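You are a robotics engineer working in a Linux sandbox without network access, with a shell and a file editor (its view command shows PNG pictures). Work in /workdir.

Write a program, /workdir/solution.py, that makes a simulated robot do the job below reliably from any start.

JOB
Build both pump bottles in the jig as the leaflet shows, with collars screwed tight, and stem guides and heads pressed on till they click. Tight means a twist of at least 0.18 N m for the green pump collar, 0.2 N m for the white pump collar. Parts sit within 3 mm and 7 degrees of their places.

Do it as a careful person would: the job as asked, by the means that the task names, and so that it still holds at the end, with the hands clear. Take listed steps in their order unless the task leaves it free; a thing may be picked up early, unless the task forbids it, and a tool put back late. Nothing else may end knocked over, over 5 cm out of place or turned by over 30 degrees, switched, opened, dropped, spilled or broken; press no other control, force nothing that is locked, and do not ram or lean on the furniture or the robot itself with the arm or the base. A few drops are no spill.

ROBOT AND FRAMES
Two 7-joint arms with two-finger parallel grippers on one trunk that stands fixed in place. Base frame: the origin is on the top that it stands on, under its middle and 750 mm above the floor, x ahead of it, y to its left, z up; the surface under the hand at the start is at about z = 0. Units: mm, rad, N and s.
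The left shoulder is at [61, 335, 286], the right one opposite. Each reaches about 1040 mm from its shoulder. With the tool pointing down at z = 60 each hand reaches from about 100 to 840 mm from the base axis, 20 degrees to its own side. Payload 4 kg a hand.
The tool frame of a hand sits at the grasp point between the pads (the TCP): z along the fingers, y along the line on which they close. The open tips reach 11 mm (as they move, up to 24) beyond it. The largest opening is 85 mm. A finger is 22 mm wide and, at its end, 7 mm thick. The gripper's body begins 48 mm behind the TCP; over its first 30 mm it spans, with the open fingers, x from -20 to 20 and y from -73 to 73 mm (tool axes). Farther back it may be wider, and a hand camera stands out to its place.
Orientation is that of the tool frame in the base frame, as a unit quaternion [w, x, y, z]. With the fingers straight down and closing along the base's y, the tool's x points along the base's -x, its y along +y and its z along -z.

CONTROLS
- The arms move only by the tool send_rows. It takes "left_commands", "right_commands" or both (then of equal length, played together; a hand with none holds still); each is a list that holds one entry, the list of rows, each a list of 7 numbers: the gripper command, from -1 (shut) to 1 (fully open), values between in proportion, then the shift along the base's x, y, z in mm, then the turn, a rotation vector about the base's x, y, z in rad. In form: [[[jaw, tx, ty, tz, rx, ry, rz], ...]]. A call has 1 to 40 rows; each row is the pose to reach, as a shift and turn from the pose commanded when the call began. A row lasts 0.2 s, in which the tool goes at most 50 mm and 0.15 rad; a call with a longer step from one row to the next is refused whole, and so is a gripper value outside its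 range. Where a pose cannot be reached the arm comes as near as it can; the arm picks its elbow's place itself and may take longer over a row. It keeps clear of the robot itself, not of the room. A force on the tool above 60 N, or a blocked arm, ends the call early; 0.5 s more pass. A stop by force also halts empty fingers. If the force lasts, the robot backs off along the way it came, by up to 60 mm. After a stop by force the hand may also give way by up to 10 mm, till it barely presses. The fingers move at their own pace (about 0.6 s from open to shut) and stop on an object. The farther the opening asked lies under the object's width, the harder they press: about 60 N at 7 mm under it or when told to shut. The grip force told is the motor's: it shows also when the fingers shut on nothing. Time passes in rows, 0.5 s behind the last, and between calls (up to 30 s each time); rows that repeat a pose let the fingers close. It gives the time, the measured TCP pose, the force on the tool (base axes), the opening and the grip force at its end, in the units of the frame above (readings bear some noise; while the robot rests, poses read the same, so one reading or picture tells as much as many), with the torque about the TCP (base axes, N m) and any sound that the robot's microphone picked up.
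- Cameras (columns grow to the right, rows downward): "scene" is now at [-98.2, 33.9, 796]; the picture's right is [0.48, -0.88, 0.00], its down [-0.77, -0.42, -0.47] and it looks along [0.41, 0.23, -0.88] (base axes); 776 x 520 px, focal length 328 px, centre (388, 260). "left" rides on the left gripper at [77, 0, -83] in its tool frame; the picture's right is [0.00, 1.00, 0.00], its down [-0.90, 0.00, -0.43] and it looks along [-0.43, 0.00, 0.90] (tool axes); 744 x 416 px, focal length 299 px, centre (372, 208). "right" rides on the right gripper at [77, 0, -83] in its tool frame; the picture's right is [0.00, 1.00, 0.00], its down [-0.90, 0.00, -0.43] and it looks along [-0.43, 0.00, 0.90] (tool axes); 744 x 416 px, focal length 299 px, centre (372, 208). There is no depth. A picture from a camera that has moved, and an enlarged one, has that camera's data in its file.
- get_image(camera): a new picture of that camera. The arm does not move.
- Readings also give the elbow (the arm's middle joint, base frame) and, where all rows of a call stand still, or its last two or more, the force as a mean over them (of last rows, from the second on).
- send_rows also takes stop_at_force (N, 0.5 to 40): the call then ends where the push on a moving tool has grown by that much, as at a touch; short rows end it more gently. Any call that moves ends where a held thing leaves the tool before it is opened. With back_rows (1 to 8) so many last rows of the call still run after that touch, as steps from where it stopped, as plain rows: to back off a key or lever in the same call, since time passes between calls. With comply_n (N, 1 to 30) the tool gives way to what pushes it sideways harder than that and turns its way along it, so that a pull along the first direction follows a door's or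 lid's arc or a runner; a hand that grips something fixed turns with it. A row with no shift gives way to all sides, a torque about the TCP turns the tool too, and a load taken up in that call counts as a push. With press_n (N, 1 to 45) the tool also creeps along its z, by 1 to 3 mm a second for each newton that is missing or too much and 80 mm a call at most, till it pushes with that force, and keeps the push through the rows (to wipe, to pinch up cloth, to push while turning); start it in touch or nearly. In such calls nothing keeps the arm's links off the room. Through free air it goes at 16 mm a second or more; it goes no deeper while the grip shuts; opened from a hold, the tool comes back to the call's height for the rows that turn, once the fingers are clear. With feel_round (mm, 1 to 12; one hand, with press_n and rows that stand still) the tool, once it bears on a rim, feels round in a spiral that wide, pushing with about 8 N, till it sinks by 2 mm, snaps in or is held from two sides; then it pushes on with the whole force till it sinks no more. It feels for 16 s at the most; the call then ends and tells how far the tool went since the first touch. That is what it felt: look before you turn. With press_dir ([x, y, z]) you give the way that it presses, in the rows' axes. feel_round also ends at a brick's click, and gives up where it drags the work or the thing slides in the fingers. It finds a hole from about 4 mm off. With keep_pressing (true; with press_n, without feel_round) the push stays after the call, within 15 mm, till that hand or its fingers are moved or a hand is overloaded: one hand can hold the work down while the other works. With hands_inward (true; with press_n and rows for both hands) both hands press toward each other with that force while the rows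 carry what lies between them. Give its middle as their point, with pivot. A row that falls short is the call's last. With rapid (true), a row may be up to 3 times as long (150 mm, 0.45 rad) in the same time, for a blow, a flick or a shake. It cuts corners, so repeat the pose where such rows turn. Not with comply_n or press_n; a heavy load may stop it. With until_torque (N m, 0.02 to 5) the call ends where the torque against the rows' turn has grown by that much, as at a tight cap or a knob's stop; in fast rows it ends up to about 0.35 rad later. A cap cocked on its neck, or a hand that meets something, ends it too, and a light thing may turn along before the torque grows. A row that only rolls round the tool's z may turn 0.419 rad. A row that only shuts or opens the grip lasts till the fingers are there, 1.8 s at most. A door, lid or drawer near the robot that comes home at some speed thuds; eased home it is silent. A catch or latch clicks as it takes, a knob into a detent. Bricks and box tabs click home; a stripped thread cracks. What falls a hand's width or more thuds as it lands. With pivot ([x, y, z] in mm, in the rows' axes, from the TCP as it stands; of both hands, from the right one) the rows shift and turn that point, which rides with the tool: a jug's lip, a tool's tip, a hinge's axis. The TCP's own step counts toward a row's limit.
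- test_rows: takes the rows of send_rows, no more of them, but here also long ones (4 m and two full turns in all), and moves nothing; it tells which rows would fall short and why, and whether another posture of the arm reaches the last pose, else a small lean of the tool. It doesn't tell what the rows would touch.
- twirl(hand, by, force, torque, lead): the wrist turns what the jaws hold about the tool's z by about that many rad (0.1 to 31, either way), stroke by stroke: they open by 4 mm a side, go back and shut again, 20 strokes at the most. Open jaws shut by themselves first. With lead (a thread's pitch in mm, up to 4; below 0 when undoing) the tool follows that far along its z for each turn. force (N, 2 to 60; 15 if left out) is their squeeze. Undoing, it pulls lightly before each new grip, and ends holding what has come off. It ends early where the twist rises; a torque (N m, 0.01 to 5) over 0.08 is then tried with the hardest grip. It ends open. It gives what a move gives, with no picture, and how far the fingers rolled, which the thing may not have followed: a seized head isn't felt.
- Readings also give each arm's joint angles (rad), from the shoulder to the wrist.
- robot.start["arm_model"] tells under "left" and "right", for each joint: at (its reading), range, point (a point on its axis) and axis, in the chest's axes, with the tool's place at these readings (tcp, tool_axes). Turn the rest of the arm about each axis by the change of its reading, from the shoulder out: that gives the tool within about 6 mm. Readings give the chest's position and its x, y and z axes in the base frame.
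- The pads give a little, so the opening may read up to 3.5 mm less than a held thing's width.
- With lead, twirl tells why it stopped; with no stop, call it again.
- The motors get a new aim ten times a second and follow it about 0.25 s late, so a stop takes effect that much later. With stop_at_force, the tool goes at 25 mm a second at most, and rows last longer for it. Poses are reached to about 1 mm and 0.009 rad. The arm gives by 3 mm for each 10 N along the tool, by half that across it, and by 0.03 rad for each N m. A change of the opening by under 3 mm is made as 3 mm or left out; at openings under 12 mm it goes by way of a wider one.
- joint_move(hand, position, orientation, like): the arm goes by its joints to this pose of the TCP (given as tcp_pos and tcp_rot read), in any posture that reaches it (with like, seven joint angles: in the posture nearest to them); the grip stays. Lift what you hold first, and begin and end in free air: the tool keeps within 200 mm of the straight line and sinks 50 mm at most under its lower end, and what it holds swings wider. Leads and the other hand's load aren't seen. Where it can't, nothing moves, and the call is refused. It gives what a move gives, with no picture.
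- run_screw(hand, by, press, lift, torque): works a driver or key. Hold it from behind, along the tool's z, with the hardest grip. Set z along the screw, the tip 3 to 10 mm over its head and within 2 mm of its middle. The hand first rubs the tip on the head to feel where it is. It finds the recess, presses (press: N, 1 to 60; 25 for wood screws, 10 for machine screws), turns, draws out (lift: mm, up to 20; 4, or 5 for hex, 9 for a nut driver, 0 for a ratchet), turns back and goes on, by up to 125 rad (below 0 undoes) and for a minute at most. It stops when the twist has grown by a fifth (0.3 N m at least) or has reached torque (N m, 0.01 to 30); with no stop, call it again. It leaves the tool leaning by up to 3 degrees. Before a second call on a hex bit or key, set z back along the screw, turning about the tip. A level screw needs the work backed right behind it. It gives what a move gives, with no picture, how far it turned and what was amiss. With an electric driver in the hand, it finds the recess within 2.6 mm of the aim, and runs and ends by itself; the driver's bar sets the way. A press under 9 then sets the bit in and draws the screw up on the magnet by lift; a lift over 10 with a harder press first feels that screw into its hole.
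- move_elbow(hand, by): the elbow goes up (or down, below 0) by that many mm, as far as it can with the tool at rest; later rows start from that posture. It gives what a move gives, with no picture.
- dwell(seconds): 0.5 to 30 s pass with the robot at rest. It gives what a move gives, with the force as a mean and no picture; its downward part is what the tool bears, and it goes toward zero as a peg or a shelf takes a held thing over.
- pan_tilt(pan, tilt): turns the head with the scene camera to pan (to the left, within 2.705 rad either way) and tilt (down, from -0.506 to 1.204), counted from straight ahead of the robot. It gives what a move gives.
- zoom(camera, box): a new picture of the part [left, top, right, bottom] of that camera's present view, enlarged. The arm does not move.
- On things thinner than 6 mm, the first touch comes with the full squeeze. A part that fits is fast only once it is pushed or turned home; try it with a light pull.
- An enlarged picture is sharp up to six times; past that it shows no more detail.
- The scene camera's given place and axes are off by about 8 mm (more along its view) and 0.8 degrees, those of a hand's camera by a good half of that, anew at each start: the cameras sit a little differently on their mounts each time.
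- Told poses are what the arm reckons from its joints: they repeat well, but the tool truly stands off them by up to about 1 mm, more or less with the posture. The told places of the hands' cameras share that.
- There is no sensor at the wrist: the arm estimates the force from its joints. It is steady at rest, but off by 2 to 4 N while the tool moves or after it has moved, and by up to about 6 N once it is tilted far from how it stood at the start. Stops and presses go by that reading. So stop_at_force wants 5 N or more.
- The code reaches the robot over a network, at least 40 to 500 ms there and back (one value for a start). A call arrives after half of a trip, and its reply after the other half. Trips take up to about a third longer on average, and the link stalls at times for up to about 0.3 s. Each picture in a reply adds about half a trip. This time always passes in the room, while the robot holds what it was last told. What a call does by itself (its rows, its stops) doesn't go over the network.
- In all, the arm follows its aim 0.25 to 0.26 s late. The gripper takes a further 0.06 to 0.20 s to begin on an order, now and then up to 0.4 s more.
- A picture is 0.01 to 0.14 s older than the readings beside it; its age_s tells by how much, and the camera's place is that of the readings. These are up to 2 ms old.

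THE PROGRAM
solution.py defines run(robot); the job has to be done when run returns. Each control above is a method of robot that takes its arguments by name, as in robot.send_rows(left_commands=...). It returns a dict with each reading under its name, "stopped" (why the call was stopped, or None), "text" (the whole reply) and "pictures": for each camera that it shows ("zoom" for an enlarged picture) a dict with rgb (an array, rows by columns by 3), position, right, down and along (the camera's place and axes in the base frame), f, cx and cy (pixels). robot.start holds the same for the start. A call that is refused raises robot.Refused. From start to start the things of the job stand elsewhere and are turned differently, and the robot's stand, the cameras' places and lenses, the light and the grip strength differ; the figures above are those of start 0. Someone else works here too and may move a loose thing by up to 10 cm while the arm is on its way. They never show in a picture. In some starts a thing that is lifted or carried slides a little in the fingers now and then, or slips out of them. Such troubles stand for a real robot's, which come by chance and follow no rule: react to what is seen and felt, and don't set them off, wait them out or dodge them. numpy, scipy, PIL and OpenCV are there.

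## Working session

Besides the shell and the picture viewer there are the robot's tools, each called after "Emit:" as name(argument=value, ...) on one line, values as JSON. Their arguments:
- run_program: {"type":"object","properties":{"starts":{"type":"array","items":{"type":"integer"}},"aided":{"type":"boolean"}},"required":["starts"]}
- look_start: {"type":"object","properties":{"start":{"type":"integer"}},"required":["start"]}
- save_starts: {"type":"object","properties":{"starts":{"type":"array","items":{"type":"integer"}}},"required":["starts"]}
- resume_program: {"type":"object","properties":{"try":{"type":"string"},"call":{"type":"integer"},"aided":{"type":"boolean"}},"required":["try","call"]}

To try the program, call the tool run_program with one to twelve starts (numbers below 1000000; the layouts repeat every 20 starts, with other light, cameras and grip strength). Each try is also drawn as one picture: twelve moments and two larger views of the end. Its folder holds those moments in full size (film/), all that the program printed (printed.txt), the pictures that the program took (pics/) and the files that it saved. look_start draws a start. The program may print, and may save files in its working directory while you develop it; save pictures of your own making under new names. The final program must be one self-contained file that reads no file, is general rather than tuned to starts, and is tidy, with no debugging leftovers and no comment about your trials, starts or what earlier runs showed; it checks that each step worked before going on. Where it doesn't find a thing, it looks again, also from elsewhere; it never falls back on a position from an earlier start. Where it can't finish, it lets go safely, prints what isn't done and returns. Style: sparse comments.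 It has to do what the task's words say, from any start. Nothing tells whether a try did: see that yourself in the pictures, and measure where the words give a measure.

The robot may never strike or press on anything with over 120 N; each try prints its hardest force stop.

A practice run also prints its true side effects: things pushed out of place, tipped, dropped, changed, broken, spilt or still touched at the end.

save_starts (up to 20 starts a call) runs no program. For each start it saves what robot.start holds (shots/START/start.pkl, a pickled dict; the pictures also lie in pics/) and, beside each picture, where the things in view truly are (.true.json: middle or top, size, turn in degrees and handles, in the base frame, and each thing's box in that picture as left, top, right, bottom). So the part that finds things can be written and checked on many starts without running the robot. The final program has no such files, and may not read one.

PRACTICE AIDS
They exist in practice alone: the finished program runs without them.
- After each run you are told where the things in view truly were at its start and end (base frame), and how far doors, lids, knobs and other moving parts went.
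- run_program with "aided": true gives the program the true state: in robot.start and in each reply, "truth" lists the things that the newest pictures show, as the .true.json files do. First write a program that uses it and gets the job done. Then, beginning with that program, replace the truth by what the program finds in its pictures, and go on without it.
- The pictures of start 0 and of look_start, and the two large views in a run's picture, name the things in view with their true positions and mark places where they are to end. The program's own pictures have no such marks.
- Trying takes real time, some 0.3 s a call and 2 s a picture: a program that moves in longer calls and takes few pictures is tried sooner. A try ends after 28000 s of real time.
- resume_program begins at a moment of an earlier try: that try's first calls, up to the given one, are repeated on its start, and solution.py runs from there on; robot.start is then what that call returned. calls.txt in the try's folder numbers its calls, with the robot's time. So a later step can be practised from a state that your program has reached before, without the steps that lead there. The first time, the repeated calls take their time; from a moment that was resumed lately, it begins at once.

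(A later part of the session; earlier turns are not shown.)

View /workdir/tmp/a.png

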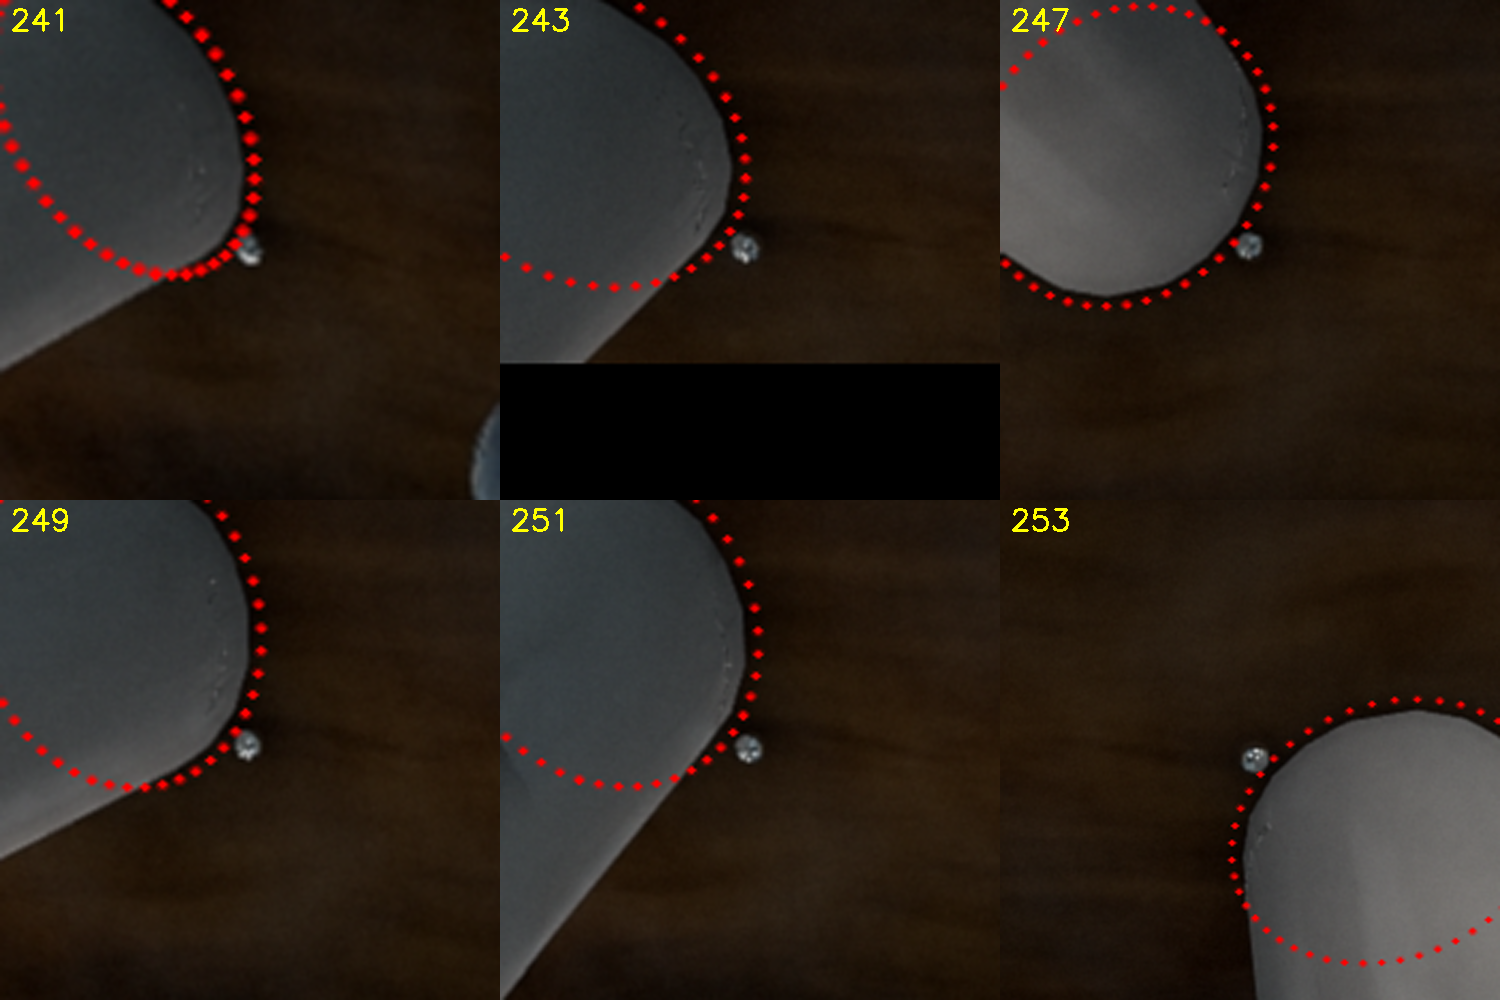

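```bash
cd /workdir && awk '/take piston left cost 4.3/{f=1} f' runs/041_start568/out.txt | awk '/take green collar|take white collar/{exit} {print}' | grep -v -e whole -e warmth -e board -e "in hand False" | awk '/felt/{n++; s=s" "$(NF-3); next} {if(n) print "      pecks",n; n=0; s=""; print}' | cut -c1-150 | tail -42; grep -n "stroke\|twist\|screw plan" runs/041_start569/out.txt | cut -c1-130 | tail -22
```

```text
[404 930s] TROUBLE 
[411 950s]    set down piston [451.05 332.84   4.39] [451.35 332.93   7.79] [-0.5  -0.87  0.  ]
[421 983s] found piston [450.92 331.08   9.71] [-0.49 -0.86 -0.12] 0.91
[427 1020s] take piston left cost 4.5 slant 1.32 21.0 [450.86 331.62   9.72] [-0.1   0.56  0.    0.    0.   -0.  ] 1.0
[430 1027s]    gap 7.7 45.4 [ 2.33 -0.02 23.21]
[434 1040s]    in hand True [-2.    4.5  -0.03] 0.83
[437 1045s]    sight [0.3 0.5 0. ] 0.86 [279.09 204.38] [30, 35]
      pecks 7
[458 1079s]    sight [-0.5 -0.6  0. ] 0.84 [278.59 203.78] [30, 36]
      pecks 20
the piston does not go in
[501 1153s] TROUBLE 
[505 1157s]    sight [0.3 0.3 0. ] 0.86 [278.89 204.08] [66]
      pecks 7
[523 1186s]    sight [-0.6 -0.6  0. ] 0.85 [278.29 203.48] [65]
      pecks 20
the piston does not go in
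[566 1260s] TROUBLE 
[573 1282s]    set down piston [414.75 323.02   3.65] [414.47 323.04   7.8 ] [ 0.87 -0.5   0.  ]
[583 1303s] found piston [415.27 322.28   9.72] [ 0.86 -0.5  -0.12] 0.89
[589 1340s] take piston left cost 4.8 slant 1.32 21.0 [415.18 322.42   9.72] [-0.09  0.13  0.   -0.    0.   -0.  ] 1.0
[592 1346s]    gap 7.7 45.5 [ 2.9  -0.32 23.49]
[596 1362s]    in hand True [-2.5   5.   -0.03] 0.79
[599 1366s]    sight [-0.1 -0.4  0. ] 0.91 [278.19 203.08] [30, 34]
      pecks 7
[620 1400s]    sight [0.1 1.2 0. ] 0.89 [278.29 204.28] [28, 35]
      pecks 20
the piston does not go in
[663 1474s] TROUBLE 
[667 1478s]    sight [-0.1 -0.8  0. ] 0.82 [278.19 203.48] [65]
      pecks 7
[685 1508s]    sight [1.2 0.5 0. ] 0.81 [279.39 203.98] [62]
      pecks 20
the piston does not go in
[728 1582s] TROUBLE 
[735 1602s]    set down piston [450.83 332.86   4.31] [451.35 332.93   7.8 ] [-0.5  -0.87  0.  ]
[745 1635s] found piston [450.64 331.21   9.71] [-0.49 -0.86 -0.12] 0.92
[752 1677s] take piston right cost 5.1 slant 1.32 21.0 [451.03 330.94   9.71] [ 0.31 -0.23 -0.    0.    0.   -0.  ] 0.99
[755 1684s]    gap 7.7 46.3 [ 3.1  -0.26 23.66]
[763 1699s]    sight [-0.2  0.   0. ] 0.77 [279.19 203.98] [36, 42]
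      pecks 1
[771 1712s]    check piston [-0.17  0.33 -0.24 -0.   -0.    0.  ] 0.89 fill 0.95
111:[341 803s]    stroke 0.98 7.39 [-0.08  0.01 -5.55] 29.2 17.7 [-1.8  2.1  7.5] False
112:[346 813s]    stroke 0.99 8.38 [-0.28  0.01 -5.63] 28.9 17.2 [-1.5  1.   6.6] False
113:[351 823s]    stroke 0.98 9.35 [ 0.12 -0.19 -6.3 ] 28.5 17.6 [-2.1  0.2  6.3] False
114:[357 834s]    stroke 0.98 10.33 [ 0.32  0.31 -7.68] 28.9 18.1 [-2.8  1.4  6.1] False
115:[362 842s]    stroke 0.03 10.36 [-0.38 -0.39 -6.03] 29.2 17.8 [-0.8 -0.3  0. ] True
116:[364 845s]    twist [0.44 0.55] 0.44
136:[422 995s] screw plan 2.6 left [-0.51 -0.61  0.61] [-1.4   0.46  0.    2.22  0.69  1.25  0.36] [0.04 0.19 0.98] [ 0.97  0.96  
139:[434 1051s]    stroke 0.98 0.98 [ 2.29 -1.9  -0.28] 28.9 17.8 [-1.3 -3.   6.9] False
140:[439 1060s]    stroke 0.98 1.96 [ 2.39 -2.1  -5.16] 28.5 17.6 [-2.1 -1.8  7.1] False
141:[445 1070s]    stroke 0.98 2.94 [ 2.69 -2.   -4.33] 28.9 18.1 [-2.6 -2.5  8.2] False
142:[450 1079s]    stroke 0.41 3.35 [ 1.29 -0.9  -4.71] 29.2 18.1 [-1.  -0.3  0.3] True
143:[454 1086s]    stroke 0.98 4.33 [ 2.99 -1.5  -0.35] 29.2 17.2 [-1.1 -2.2  5.6] False
144:[460 1096s]    stroke 0.98 5.31 [ 2.39 -1.9  -5.13] 29.2 17.6 [-1.2 -0.2  4.9] False
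145:[466 1106s]    stroke 0.97 6.28 [ 1.99 -2.1  -4.3 ] 29.2 17.7 [-0.6 -0.3  6.1] False
146:[471 1116s]    stroke 0.98 7.26 [ 2.69 -1.9  -4.79] 28.9 18.1 [-2.1 -0.8  5.9] False
147:[477 1126s]    stroke 0.98 8.25 [ 1.99 -2.   -4.46] 28.5 18.4 [-2.6 -1.7  8.7] False
148:[483 1136s]    stroke 0.98 9.23 [ 2.99 -2.   -4.83] 28.9 17.9 [-3.1 -2.8  6.2] False
149:[488 1145s]    stroke 0.98 10.2 [ 2.29 -2.1  -5.21] 29.2 17.9 [-1.6 -1.1  7.1] False
150:[493 1153s]    stroke 0.39 10.6 [ 2.19 -0.   -5.89] 28.9 16.3 [-1.2 -0.3 -0.9] True
151:[495 1157s]    twist [0.3  0.08] 0.08
152:[498 1161s]    stroke 0.08 10.67 [0.19 0.2  0.52] 28.9 23.6 [ 0.8 -1.3 -1.4] True
153:[500 1165s]    twist [0.61 0.32] 0.32
```

```bash
cd /workdir; ls; wc -l src/*.py
```

```text
__pycache__
dev
mk.sh
pics
runs
shots
solution.py
src
start0
tmp
   215 src/a_geom.py
   169 src/b_view.py
   172 src/c_parts.py
   381 src/d_fit.py
   273 src/e_arm.py
   276 src/f_plan.py
   353 src/g_room.py
   595 src/h_job.py
    35 src/spy.py
  2469 total
```

```bash
cd /workdir; cat src/g_room.py
```

```text
# ---------------------------------------------------------------- finding the way round the work

COLOURS = ('blue', 'green'), ('brown', 'white')
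SMALL_PARTS, TALL_PARTS, PATCH = vec(70, -195, 0), vec(60, 175, 0), vec(150, 125)
BOARD_HALF, PEGS = vec(122, 62), ((-100, 5.5, 14), (-60, 4.2, 19), (-20, 8, 19), (100, 4, 19))
ROUGH_BLOCKS = {    # to be kept clear of, from the jig's middle
    'parts board': [((-200, -400, 0), (300, -90, 70))],
    'rack': [((-130, 90, 0), (300, 400, 145))],
    'clutter': [((-45, -1400, 0), (900, -440, 20)), ((-45, -1400, 0), (900, -450, 75)),
                ((80, -1400, 0), (900, -468, 135)), ((340, -1400, 0), (900, -430, 270)),
                ((-110, -1400, 0), (900, -700, 270))]}


class Pump:
    """A socket of the jig and what has been put into it."""

    def __init__(self, glass, trim, socket):
        self.glass, self.trim = glass, trim
        self.parts = {SOCKET: Part(SOCKET, glass, socket.copy())}
        self.axis = socket[:2].copy()
        self.turned, self.twist, self.tight = 0., 0., False

    def model(self, kind):
        colours = {BOTTLE: self.glass, CHAMBER: 'cream', PISTON: 'cream', BALL: 'steel', SPRING: 'steel'}
        return Part(kind, colours.get(kind, self.trim), bare=CHAMBER_BARE * (kind is CHAMBER))

    def fitted(self, kind, axes):
        """The part as it looks when it has just been put in."""
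        foot = vec(*self.axis, kind.rest if kind is COLLAR else kind.seat)
        return Part(kind, self.model(kind).colour, foot, axes, {CHAMBER: CHAMBER_BARE, PISTON: 32.}.get(kind, 0.))

    def shift(self, shift):
        self.axis = self.axis + shift[:2]
        for part in self.parts.values():
            part.foot = part.foot + shift


class Bench:
    """Both arms, and what is known of the things round them."""

    def __init__(self, robot):
        self.robot, self.readings = robot, dict(robot.start)
        self.arms = [Arm(robot, side, self.readings) for side in SHOULDER]
        self.left, self.right = self.arms
        self.fixed = [block((-300, -1200, -200), (1200, 1200, 0)), Rod(vec(0, 0, 0), vec(0, 0, 130), 65),
                      Rod(vec(0, 0, 0), vec(-40, 0, 850), 45)]
        self.fixed += [Rod(s * vec(1, 1, 0), s + 30 * UP, 58) for s in SHOULDER.values()]
        self.fittings, self.loose, self.pumps, self.pedestals = {}, [], [], []
        self.last_seen, self.fallen, self.vanished = {}, set(), []
        self.jig_doubted = self.jig_checked = False
        self.warmth = -.27

    def other(self, arm):
        return self.arms[arm is self.left]

    def known(self):
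        return self.loose + [part for pump in self.pumps for part in pump.parts.values() if part.kind is not SOCKET]

    def ceiling(self):
        """The height over which things are carried."""
        return max([141] + [part.points()[:, 2].max() for part in self.known()]) + 18

    def solids(self, arm=None, without=()):
        things = self.fixed + [s for group in self.fittings.values() for s in group]
        things += [s for part in self.known() if part not in without for s in part.solids()]
        return things + (self.other(arm).solids() if arm else [])

    def make_way(self, arm):
        self.other(arm).park(self.solids(self.other(arm)))

    def set_jig(self, sockets):
        self.sockets, self.jig = sockets, sockets.mean(0) * vec(1, 1, 0)
        along = unit(sockets[0] - sockets[1])
        self.jig_axes = np.stack([np.cross(along, UP), along, UP], 1)
        self.spout_axes = self.jig_axes @ about(2, np.pi / 2)
        self.fittings['jig'] = [Box(self.jig + UP * JIG_TOP / 2, self.jig_axes, (50.5, 90.5, JIG_TOP / 2))]

    def on_jig(self, *spans):
        """A grid of points, given in the jig's frame."""
        return self.jig + grid(*spans).reshape(-1, 3) @ self.jig_axes.T

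    def find_jig(self):
        """Finds the jig, the wall and the leaflet roughly, with the head's camera."""
        view = View(self.robot.start['pictures']['scene'])
        pan, tilt = self.readings['head pan, tilt']
        for turned in (0, .35, -.35, None):
            sockets = find_rings(view, vec(300, 100, 0), 500, 2.)
            if sockets is not None:
                break
            if turned is None:
                raise Trouble('the jig is not to be seen')
            if not turned:
                for arm in self.arms:
                    arm.park(self.solids(arm))
            self.robot.pan_tilt(pan=pan + turned, tilt=tilt)
            view = View(self.robot.get_image(camera='scene')['pictures']['scene'])
        self.set_jig(sockets)
        (_, wall, into_wall), (_, leaflet, into_leaflet) = room_borders(view, self.jig)
        axes = np.stack([into_wall, np.cross(UP, into_wall), UP], 1)
        self.fittings['wall'] = [Box(wall + 195 * into_wall, axes, (200, 1500, 1500))]
        axes = np.stack([into_leaflet, np.cross(UP, into_leaflet), UP], 1) @ about(1, .38)
        self.fittings['leaflet'] = [Box(leaflet + 292 * axes[:, 0], axes, (300, 900, 310))]
        for name, blocks in ROUGH_BLOCKS.items():
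            self.fittings[name] = [block(self.jig + low, self.jig + high) for low, high in blocks]

    def bounds(self):
        """The solids in which no part can lie; the wall and the leaflet are only roughly known."""
        (wall,), (leaflet,) = self.fittings['wall'], self.fittings['leaflet']
        fences = [Box(box.centre + doubt * box.R[:, 0], box.R, box.half) for box, doubt in ((wall, 40), (leaflet, 18))]
        parts = [solid for part in self.known() for solid in part.solids()]
        return self.fixed + fences + self.fittings['jig'] + self.fittings['clutter'] + parts

    def calibrate(self, arm):
        """Fits the camera's mounting and the jig's place to views of the two rings."""
        self.make_way(arm)
        views, edges = [], []
        roll = np.pi / 2 if arm is self.left else -np.pi / 2
        for way, shift in ((1, -115), (1, 55), (-1, 55), (-1, -115), (0, -80), (0, 30), (2, -30)):
            arm.vantage(self.jig + vec(0, shift, JIG_TOP), 235, UP, [way * roll], self.solids(arm))
            view = arm.look(self.on_jig([-65, 65], [-105, 105], [JIG_TOP]))
            rough = find_rings(view, self.jig, 140, 1.)
            note('cal', arm.side, arm.p, arm.joints(), rough is not None)  #dbg
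            if rough is None:
                continue
            views.append(view)
            edges.append([ring_edge(view, centre) for centre in rough])
            if len(views) >= 4:
                arm.first_view.correct(fit_rings(views[-4:], edges[-4:], rough)[1])
                pads = pad_misfit(arm.first_view, arm.first_gap)
                sockets, correction, misfit = fit_rings(views[-4:], edges[-4:], rough, more=pads)
                if misfit < .5 and abs(correction).max() < 25:
                    self.set_jig(sockets)
                    bare = self.on_jig([-44, -40, 40, 44], [-6, 0, 6], [JIG_TOP])
                    arm.correction = correction
                    arm.cast = np.median([tones(view.rectified(bare)) for view in views], (0, 1)) * vec(0, 1, 1)
                    note('fit', sockets[:, :2].ravel(), correction, arm.cast, round(misfit, 3))  #dbg
                    return
        raise Trouble(f'the {arm.side} camera does not see the jig well')

    def follow_jig(self, arm):
        """Where there is doubt, looks whether the jig has been moved; what stands in it goes along."""
        if not self.jig_doubted:
            return
        self.jig_doubted, self.jig_checked = False, True
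        self.make_way(arm)
        arm.vantage(self.jig + JIG_TOP * UP, 380, UP, ALL_ROUND[::4], self.solids(arm))
        view = arm.look(self.jig + grid([-200, 200], [-200, 200], [JIG_TOP]).reshape(-1, 3))
        rough = find_rings(view, self.jig, 230, 1.)
        if rough is not None:
            edges = [ring_edge(view, centre) for centre in rough]
            sockets, _, misfit = fit_rings([view], [edges], rough, arm.correction)
            note('jig', sockets - self.sockets, misfit)  #dbg
            if misfit < .8 and norm(sockets - self.sockets).max() > 2:
                for pump, shift in zip(self.pumps, sockets - self.sockets):
                    pump.shift(shift)
                self.set_jig(sockets)

    def views_of(self, arm, centre, half):
        """Pictures of a level patch from four sides."""
        self.make_way(arm)
        corners, views = centre + grid([-half[0], half[0]], [-half[1], half[1]], [0]).reshape(-1, 3), []
        distance = max(2.6 * half[1], 230) + centre[2] / 2
        for azimuth in np.radians([-45, 45, 135, -135]):
            arm.vantage(centre, distance, unit(UP + .55 * heading(azimuth)), [0, np.pi], self.solids(arm))
            views.append(develop(arm.look(corners), centre, self.warmth))
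        return views

    def find_board(self, views, centre):
        """Finds the parts board by its outline; its pedestals bear the balls, and colours are judged against it."""
        span = np.arange(-250, 250, 1.)
        X = grid(centre[0] + span, centre[1] + span, [BOARD_TOP])[:, :, 0]
        mask, matches = np.float32(hull(views, 'not wood', X) * (abs(self.jig[1] - 200 - X[..., 1]) < 200)), []
        for axes in about(2, np.radians(np.arange(-12, 12.1, .5))):
            beyond = (abs(grid(np.arange(-145, 146), np.arange(-95, 96)) @ axes[:2, :2]) - BOARD_HALF).max(-1)
            within, round_it = (cv2.filter2D(mask, -1, np.float32(part / part.sum()), borderType=cv2.BORDER_CONSTANT)
                                for part in (beyond < 0, abs(beyond - 3) < 3))
            score = np.where(within > .93, within - round_it, 0)
            matches.append((score.max(), X.reshape(-1, 3)[score.argmax()] * vec(1, 1, 0), axes))
        score, middle, axes = max(matches, key=lambda match: match[0])
        note('board', middle, round(score, 2), np.degrees(rotvec(axes)[2]))  #dbg
        corners = middle + grid(*np.outer(BOARD_HALF + 8, [-1, 1]), [BOARD_TOP]).reshape(-1, 3) @ axes.T
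        shown = sum(view.shows(view.project(corners)) for view in views).min() > 1
        cut_off = not shown or abs(corners - centre).max() > span[-1]
        note('   whole', not cut_off)  #dbg
        if score < .65 or (cut_off and self.pedestals):
            return
        places = {x: [middle + axes @ vec(x, y, 0) for y in (-35, 25)] for x, _, _ in PEGS}
        self.fittings['parts board'] = [Box(middle, axes, (*BOARD_HALF, BOARD_TOP))]
        self.fittings['pegs'] = [Rod(foot, foot + top * UP, radius) for x, radius, top in PEGS for foot in places[x]]
        self.pedestals = [foot + BALL_FOOT * UP for foot in places[PEGS[0][0]]]
        spans = [np.arange(10 - half, half - 9, 4) for half in BOARD_HALF]
        top = middle + grid(*spans, [BOARD_TOP]).reshape(-1, 3) @ axes.T
        self.warmth = np.percentile([sample(view.tones, view.project(top)) @ vec(0, 1, -1) for view in views], 35)
        note('warmth', round(self.warmth, 3))  #dbg
        for view in views:
            develop(view, centre, self.warmth)

    def find_rack(self):
        """Places the rack by the chambers that hang in it."""
        feet = [part.foot * vec(1, 1, 0) for part in self.loose if part.kind is CHAMBER and lean(part.R[:, 2]) < .2]
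        if len(feet) == 2 and abs(norm(feet[0] - feet[1]) - 70) < 4:
            along, middle = unit(feet[0] - feet[1]), (feet[0] + feet[1]) / 2
            axes = np.stack([np.cross(along, UP), along, UP], 1)
            self.fittings['rack'] = [Box(middle + (RACK_TOP - 3) * UP, axes, (30, 70, 3))]
            self.fittings['rack posts'] = [Box(middle + axes @ vec(0, y, 62), axes, (28, 6, 62)) for y in (-62, 62)]
        elif feet and 'rack posts' not in self.fittings:
            self.fittings['rack'] = [Rod(foot, foot + RACK_TOP * UP, 45) for foot in feet]

    def screens(self, without=()):
        boxes = self.fittings['jig'] + (self.fittings['rack'] if 'rack posts' in self.fittings else [])
        return boxes + [box for part in self.known() if part not in without for box in part.screens()]

    def missing(self, *kinds):
        """Models of the parts of these kinds whose place is not known."""
        models = [pump.model(kind) for pump in self.pumps for kind in ORDER]
        for part in self.known() + [arm.held for arm in self.arms if arm.held]:
            models.remove(next(model for model in models if str(model) == str(part)))
        return [model for model in models if model.kind in kinds]

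    def at_place(self, part):
        return [other for other in self.loose if norm(other.middle() - part.middle()) < 5]

    def forget(self, part, taken=False):
        """Notes that a loose part is no longer at its place."""
        self.loose = [other for other in self.loose if other not in self.at_place(part)]
        self.last_seen[part.kind] = part.middle()
        self.vanished += [part] * (not taken)

    def suspicion(self, part):
        """How often such a part has been found gone from this place."""
        return sum(other.kind is part.kind and norm(other.middle() - part.middle()) < 8 for other in self.vanished)

    def survey(self, centre, kinds, tumbled=False):
        """Looks over a patch of the table for the missing parts of some kinds, and for those that have left it."""
        tall = tumbled or BOTTLE in kinds or CHAMBER in kinds
        arm = self.left if centre[1] > self.jig[1] - 60 else self.right
        views = self.views_of(arm, vec(*centre[:2], 70 if tall else 15), PATCH)
        self.find_board(views, centre)
        for part in self.loose:
            screens = self.screens([part])
            if (abs(part.middle() - centre)[:2] < PATCH).all() and (support(part, views, screens)[1] > 15).sum() > 2:
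                if rating(refined(part, views, screens), views, screens) < .3 and part.kind is not BALL:
                    note('gone', part, part.foot)  #dbg
                    self.forget(part)
                    kinds = [*kinds, part.kind]
        if self.missing(BALL) and BALL in kinds:
            self.find_balls(views)
        height = 200 if tumbled else 146 if tall else 64
        low, high = vec(*centre[:2] - PATCH - 45, 1), vec(*centre[:2] + PATCH + 45, height)
        for group in ([CHAMBER], [kind for kind in ORDER if kind not in (CHAMBER, BALL)]):
            solids = self.bounds()
            found = search(self.missing(*set(group) & set(kinds)), views, low, high, solids, self.screens(), tumbled)
            self.admit([part for part in found if self.borne(part, solids)])
            self.find_rack()
        for model in self.missing(*kinds) if tumbled else ():
            if model.kind is BALL:
                self.find_strays(views, centre)
            elif model.colour in ('white', 'cream') and (abs(self.jig - centre)[:2] < PATCH).all():
                self.find_on_jig(views, model)

    def borne(self, part, solids):
        """Whether a part so placed would neither stick in something nor float."""
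        X = part.points()
        stuck = min(clearance(X, 0, solids), part.lowest()) < -3.5
        return not stuck and (part.lowest() < CHAMBER_FOOT + 3 or clearance(X, 0, self.solids()) < 3)

    def admit(self, found):
        """Takes the likeliest of the parts found for the missing ones."""
        for part in found:
            part.score -= .15 * self.suspicion(part)
        self.found = found  #dbg
        for part in sorted(found, key=lambda part: -part.score + .3 * (part.kind is SPRING)):
            wanted = part.score > .45 and str(part) in map(str, self.missing(part.kind))
            if wanted and not any(overlap(part, other) or overlap(other, part) for other in self.loose):
                note('found', part, part.foot, part.R[:, 2], round(part.score, 2))  #dbg
                self.loose.append(part)
                for box in self.fittings['leaflet']:
                    box.centre = box.centre + max(5 - box.distance(part.points()).min(), 0) * box.R[:, 0]

    def find_balls(self, views):
        screens = self.screens()
        for part in [refined(Part(BALL, 'steel', foot), views, screens) for foot in self.pedestals]:
            note('ball', part.foot, rating(part, views, screens))  #dbg
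            likely = rating(part, views, screens) >= .25 * (self.suspicion(part) + (BALL in self.last_seen))
            if self.missing(BALL) and likely and not any(overlap(part, other) for other in self.loose):
                self.loose.append(part)

    def find_strays(self, views, centre):
        """Looks for balls that have rolled over the table, the board or the jig."""
        spans = [np.arange(-half, half, 1.5) for half in PATCH + 60]
        X = vec(*centre[:2], BALL.height / 2) + grid(*spans, [0]).reshape(-1, 3)
        for name, top in (('parts board', BOARD_TOP), ('jig', JIG_TOP)):
            X[clearance(X[:, None], 0, self.fittings[name]) < 0] += top * UP
        solids = self.bounds() + self.fittings['parts board'] + self.fittings.get('pegs', [])
        X = X[clearance(X[:, None], 0, solids) > 2.5]
        scores, found = ball_scores(views, X, self.screens()), []
        for _ in range(5):
            near = norm(X - X[scores.argmax()]) < 10
            middle = np.average(X[near], 0, np.maximum(scores[near] - .8 * scores.max(), 1e-9))
            found.append(Part(BALL, 'steel', middle - BALL.height / 2 * UP))
            found[-1].score, scores[near] = ramp(scores.max(), 0, .17), 0
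        note('strays', [(part.foot, round(part.score, 2)) for part in found])  #dbg
        self.admit(found)

    def find_on_jig(self, views, model):
        """Looks for a pale part on the pale jig, by the edges that the jig and the pumps do not account for."""
        lines = [self.on_jig([-50, 50], [-90, 90], heights) for heights in ([JIG_TOP], [0, JIG_TOP])]
        lines += [socket + radius * CIRCLE for socket in self.sockets for radius in (RING_RADIUS, 33, 30)]
        bodies = [part.foot + piece @ part.R.T for part in self.known() for piece in part.kind.pieces]
        blanks, screens = [blanked(view, lines, bodies) for view in views], self.screens()
        places = self.on_jig(np.arange(-50, 51, 2), np.arange(-90, 91, 2), [JIG_TOP])
        places = places[cdist(places, self.sockets).min(1) > 32]
        found = [refined(guess, views, screens) for guess in outlined(model, blanks, places, 8)]
        for part in found:
            part.score = np.median(sharpness(part, views, screens)) - .2
        self.admit([part for part in found if self.borne(part, self.bounds())])

    def hunt(self, kind, patches=None):
        """Looks for the missing parts of a kind, where one was last seen and then farther round."""
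        sides = [TALL_PARTS, SMALL_PARTS] if kind in (BOTTLE, CHAMBER) else [SMALL_PARTS, TALL_PARTS]
        usual, opposite = self.jig + sides
        centres = [self.last_seen.get(kind, usual), usual, self.jig + vec(30, 0, 0)]
        centres += [usual + shift for shift in (vec(-130, 0, 0), vec(130, 0, 0), (usual - self.jig) * vec(0, .6, 0))]
        centres += [opposite, self.jig + vec(-130, 60, 0), self.jig + vec(180, 60, 0), vec(140, -130, 0)]
        for k, centre in enumerate(centres[:patches]):
            if self.missing(kind):
                try:
                    self.survey(centre, [kind], k > 0 or kind in self.fallen)
                except Trouble as trouble:
                    print(trouble)

    def free_spots(self, near):
        """A few bare places on the table with room round them and away from the pumps, and their costs."""
        X = self.jig + grid(np.arange(-80, 201, 20), np.arange(-340, 100, 20), [0]).reshape(-1, 3)
        room = clearance(X[:, None] + 3 * UP, 0, self.solids()[1:], 70.)
        apart = np.min([norm(X[:, :2] - pump.axis) for pump in self.pumps], 0)
        cost = (70 - room) / 10 + np.maximum(150 - apart, 0) / 20 + norm((X - near)[:, :2]) / 150 + 99 * (room < 35)
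        chosen = []
        for i in cheapest(cost, 200)[0]:
            if len(chosen) < 4 and all(norm(X[i] - X[k]) > 70 for k in chosen):
                chosen.append(i)
        return X[chosen], cost[chosen]

    def explore(self):
        self.find_jig()
        rough = self.jig
        self.calibrate(self.right)
        for box in (box for name in ('wall', 'leaflet', *ROUGH_BLOCKS) for box in self.fittings[name]):
            box.centre = box.centre + self.jig - rough
        self.pumps = [Pump(glass, trim, socket) for (glass, trim), socket in zip(COLOURS, self.sockets)]
        self.survey(self.jig + SMALL_PARTS, ORDER[2:])
        self.calibrate(self.left)
        self.survey(self.jig + TALL_PARTS, ORDER[:2])
```

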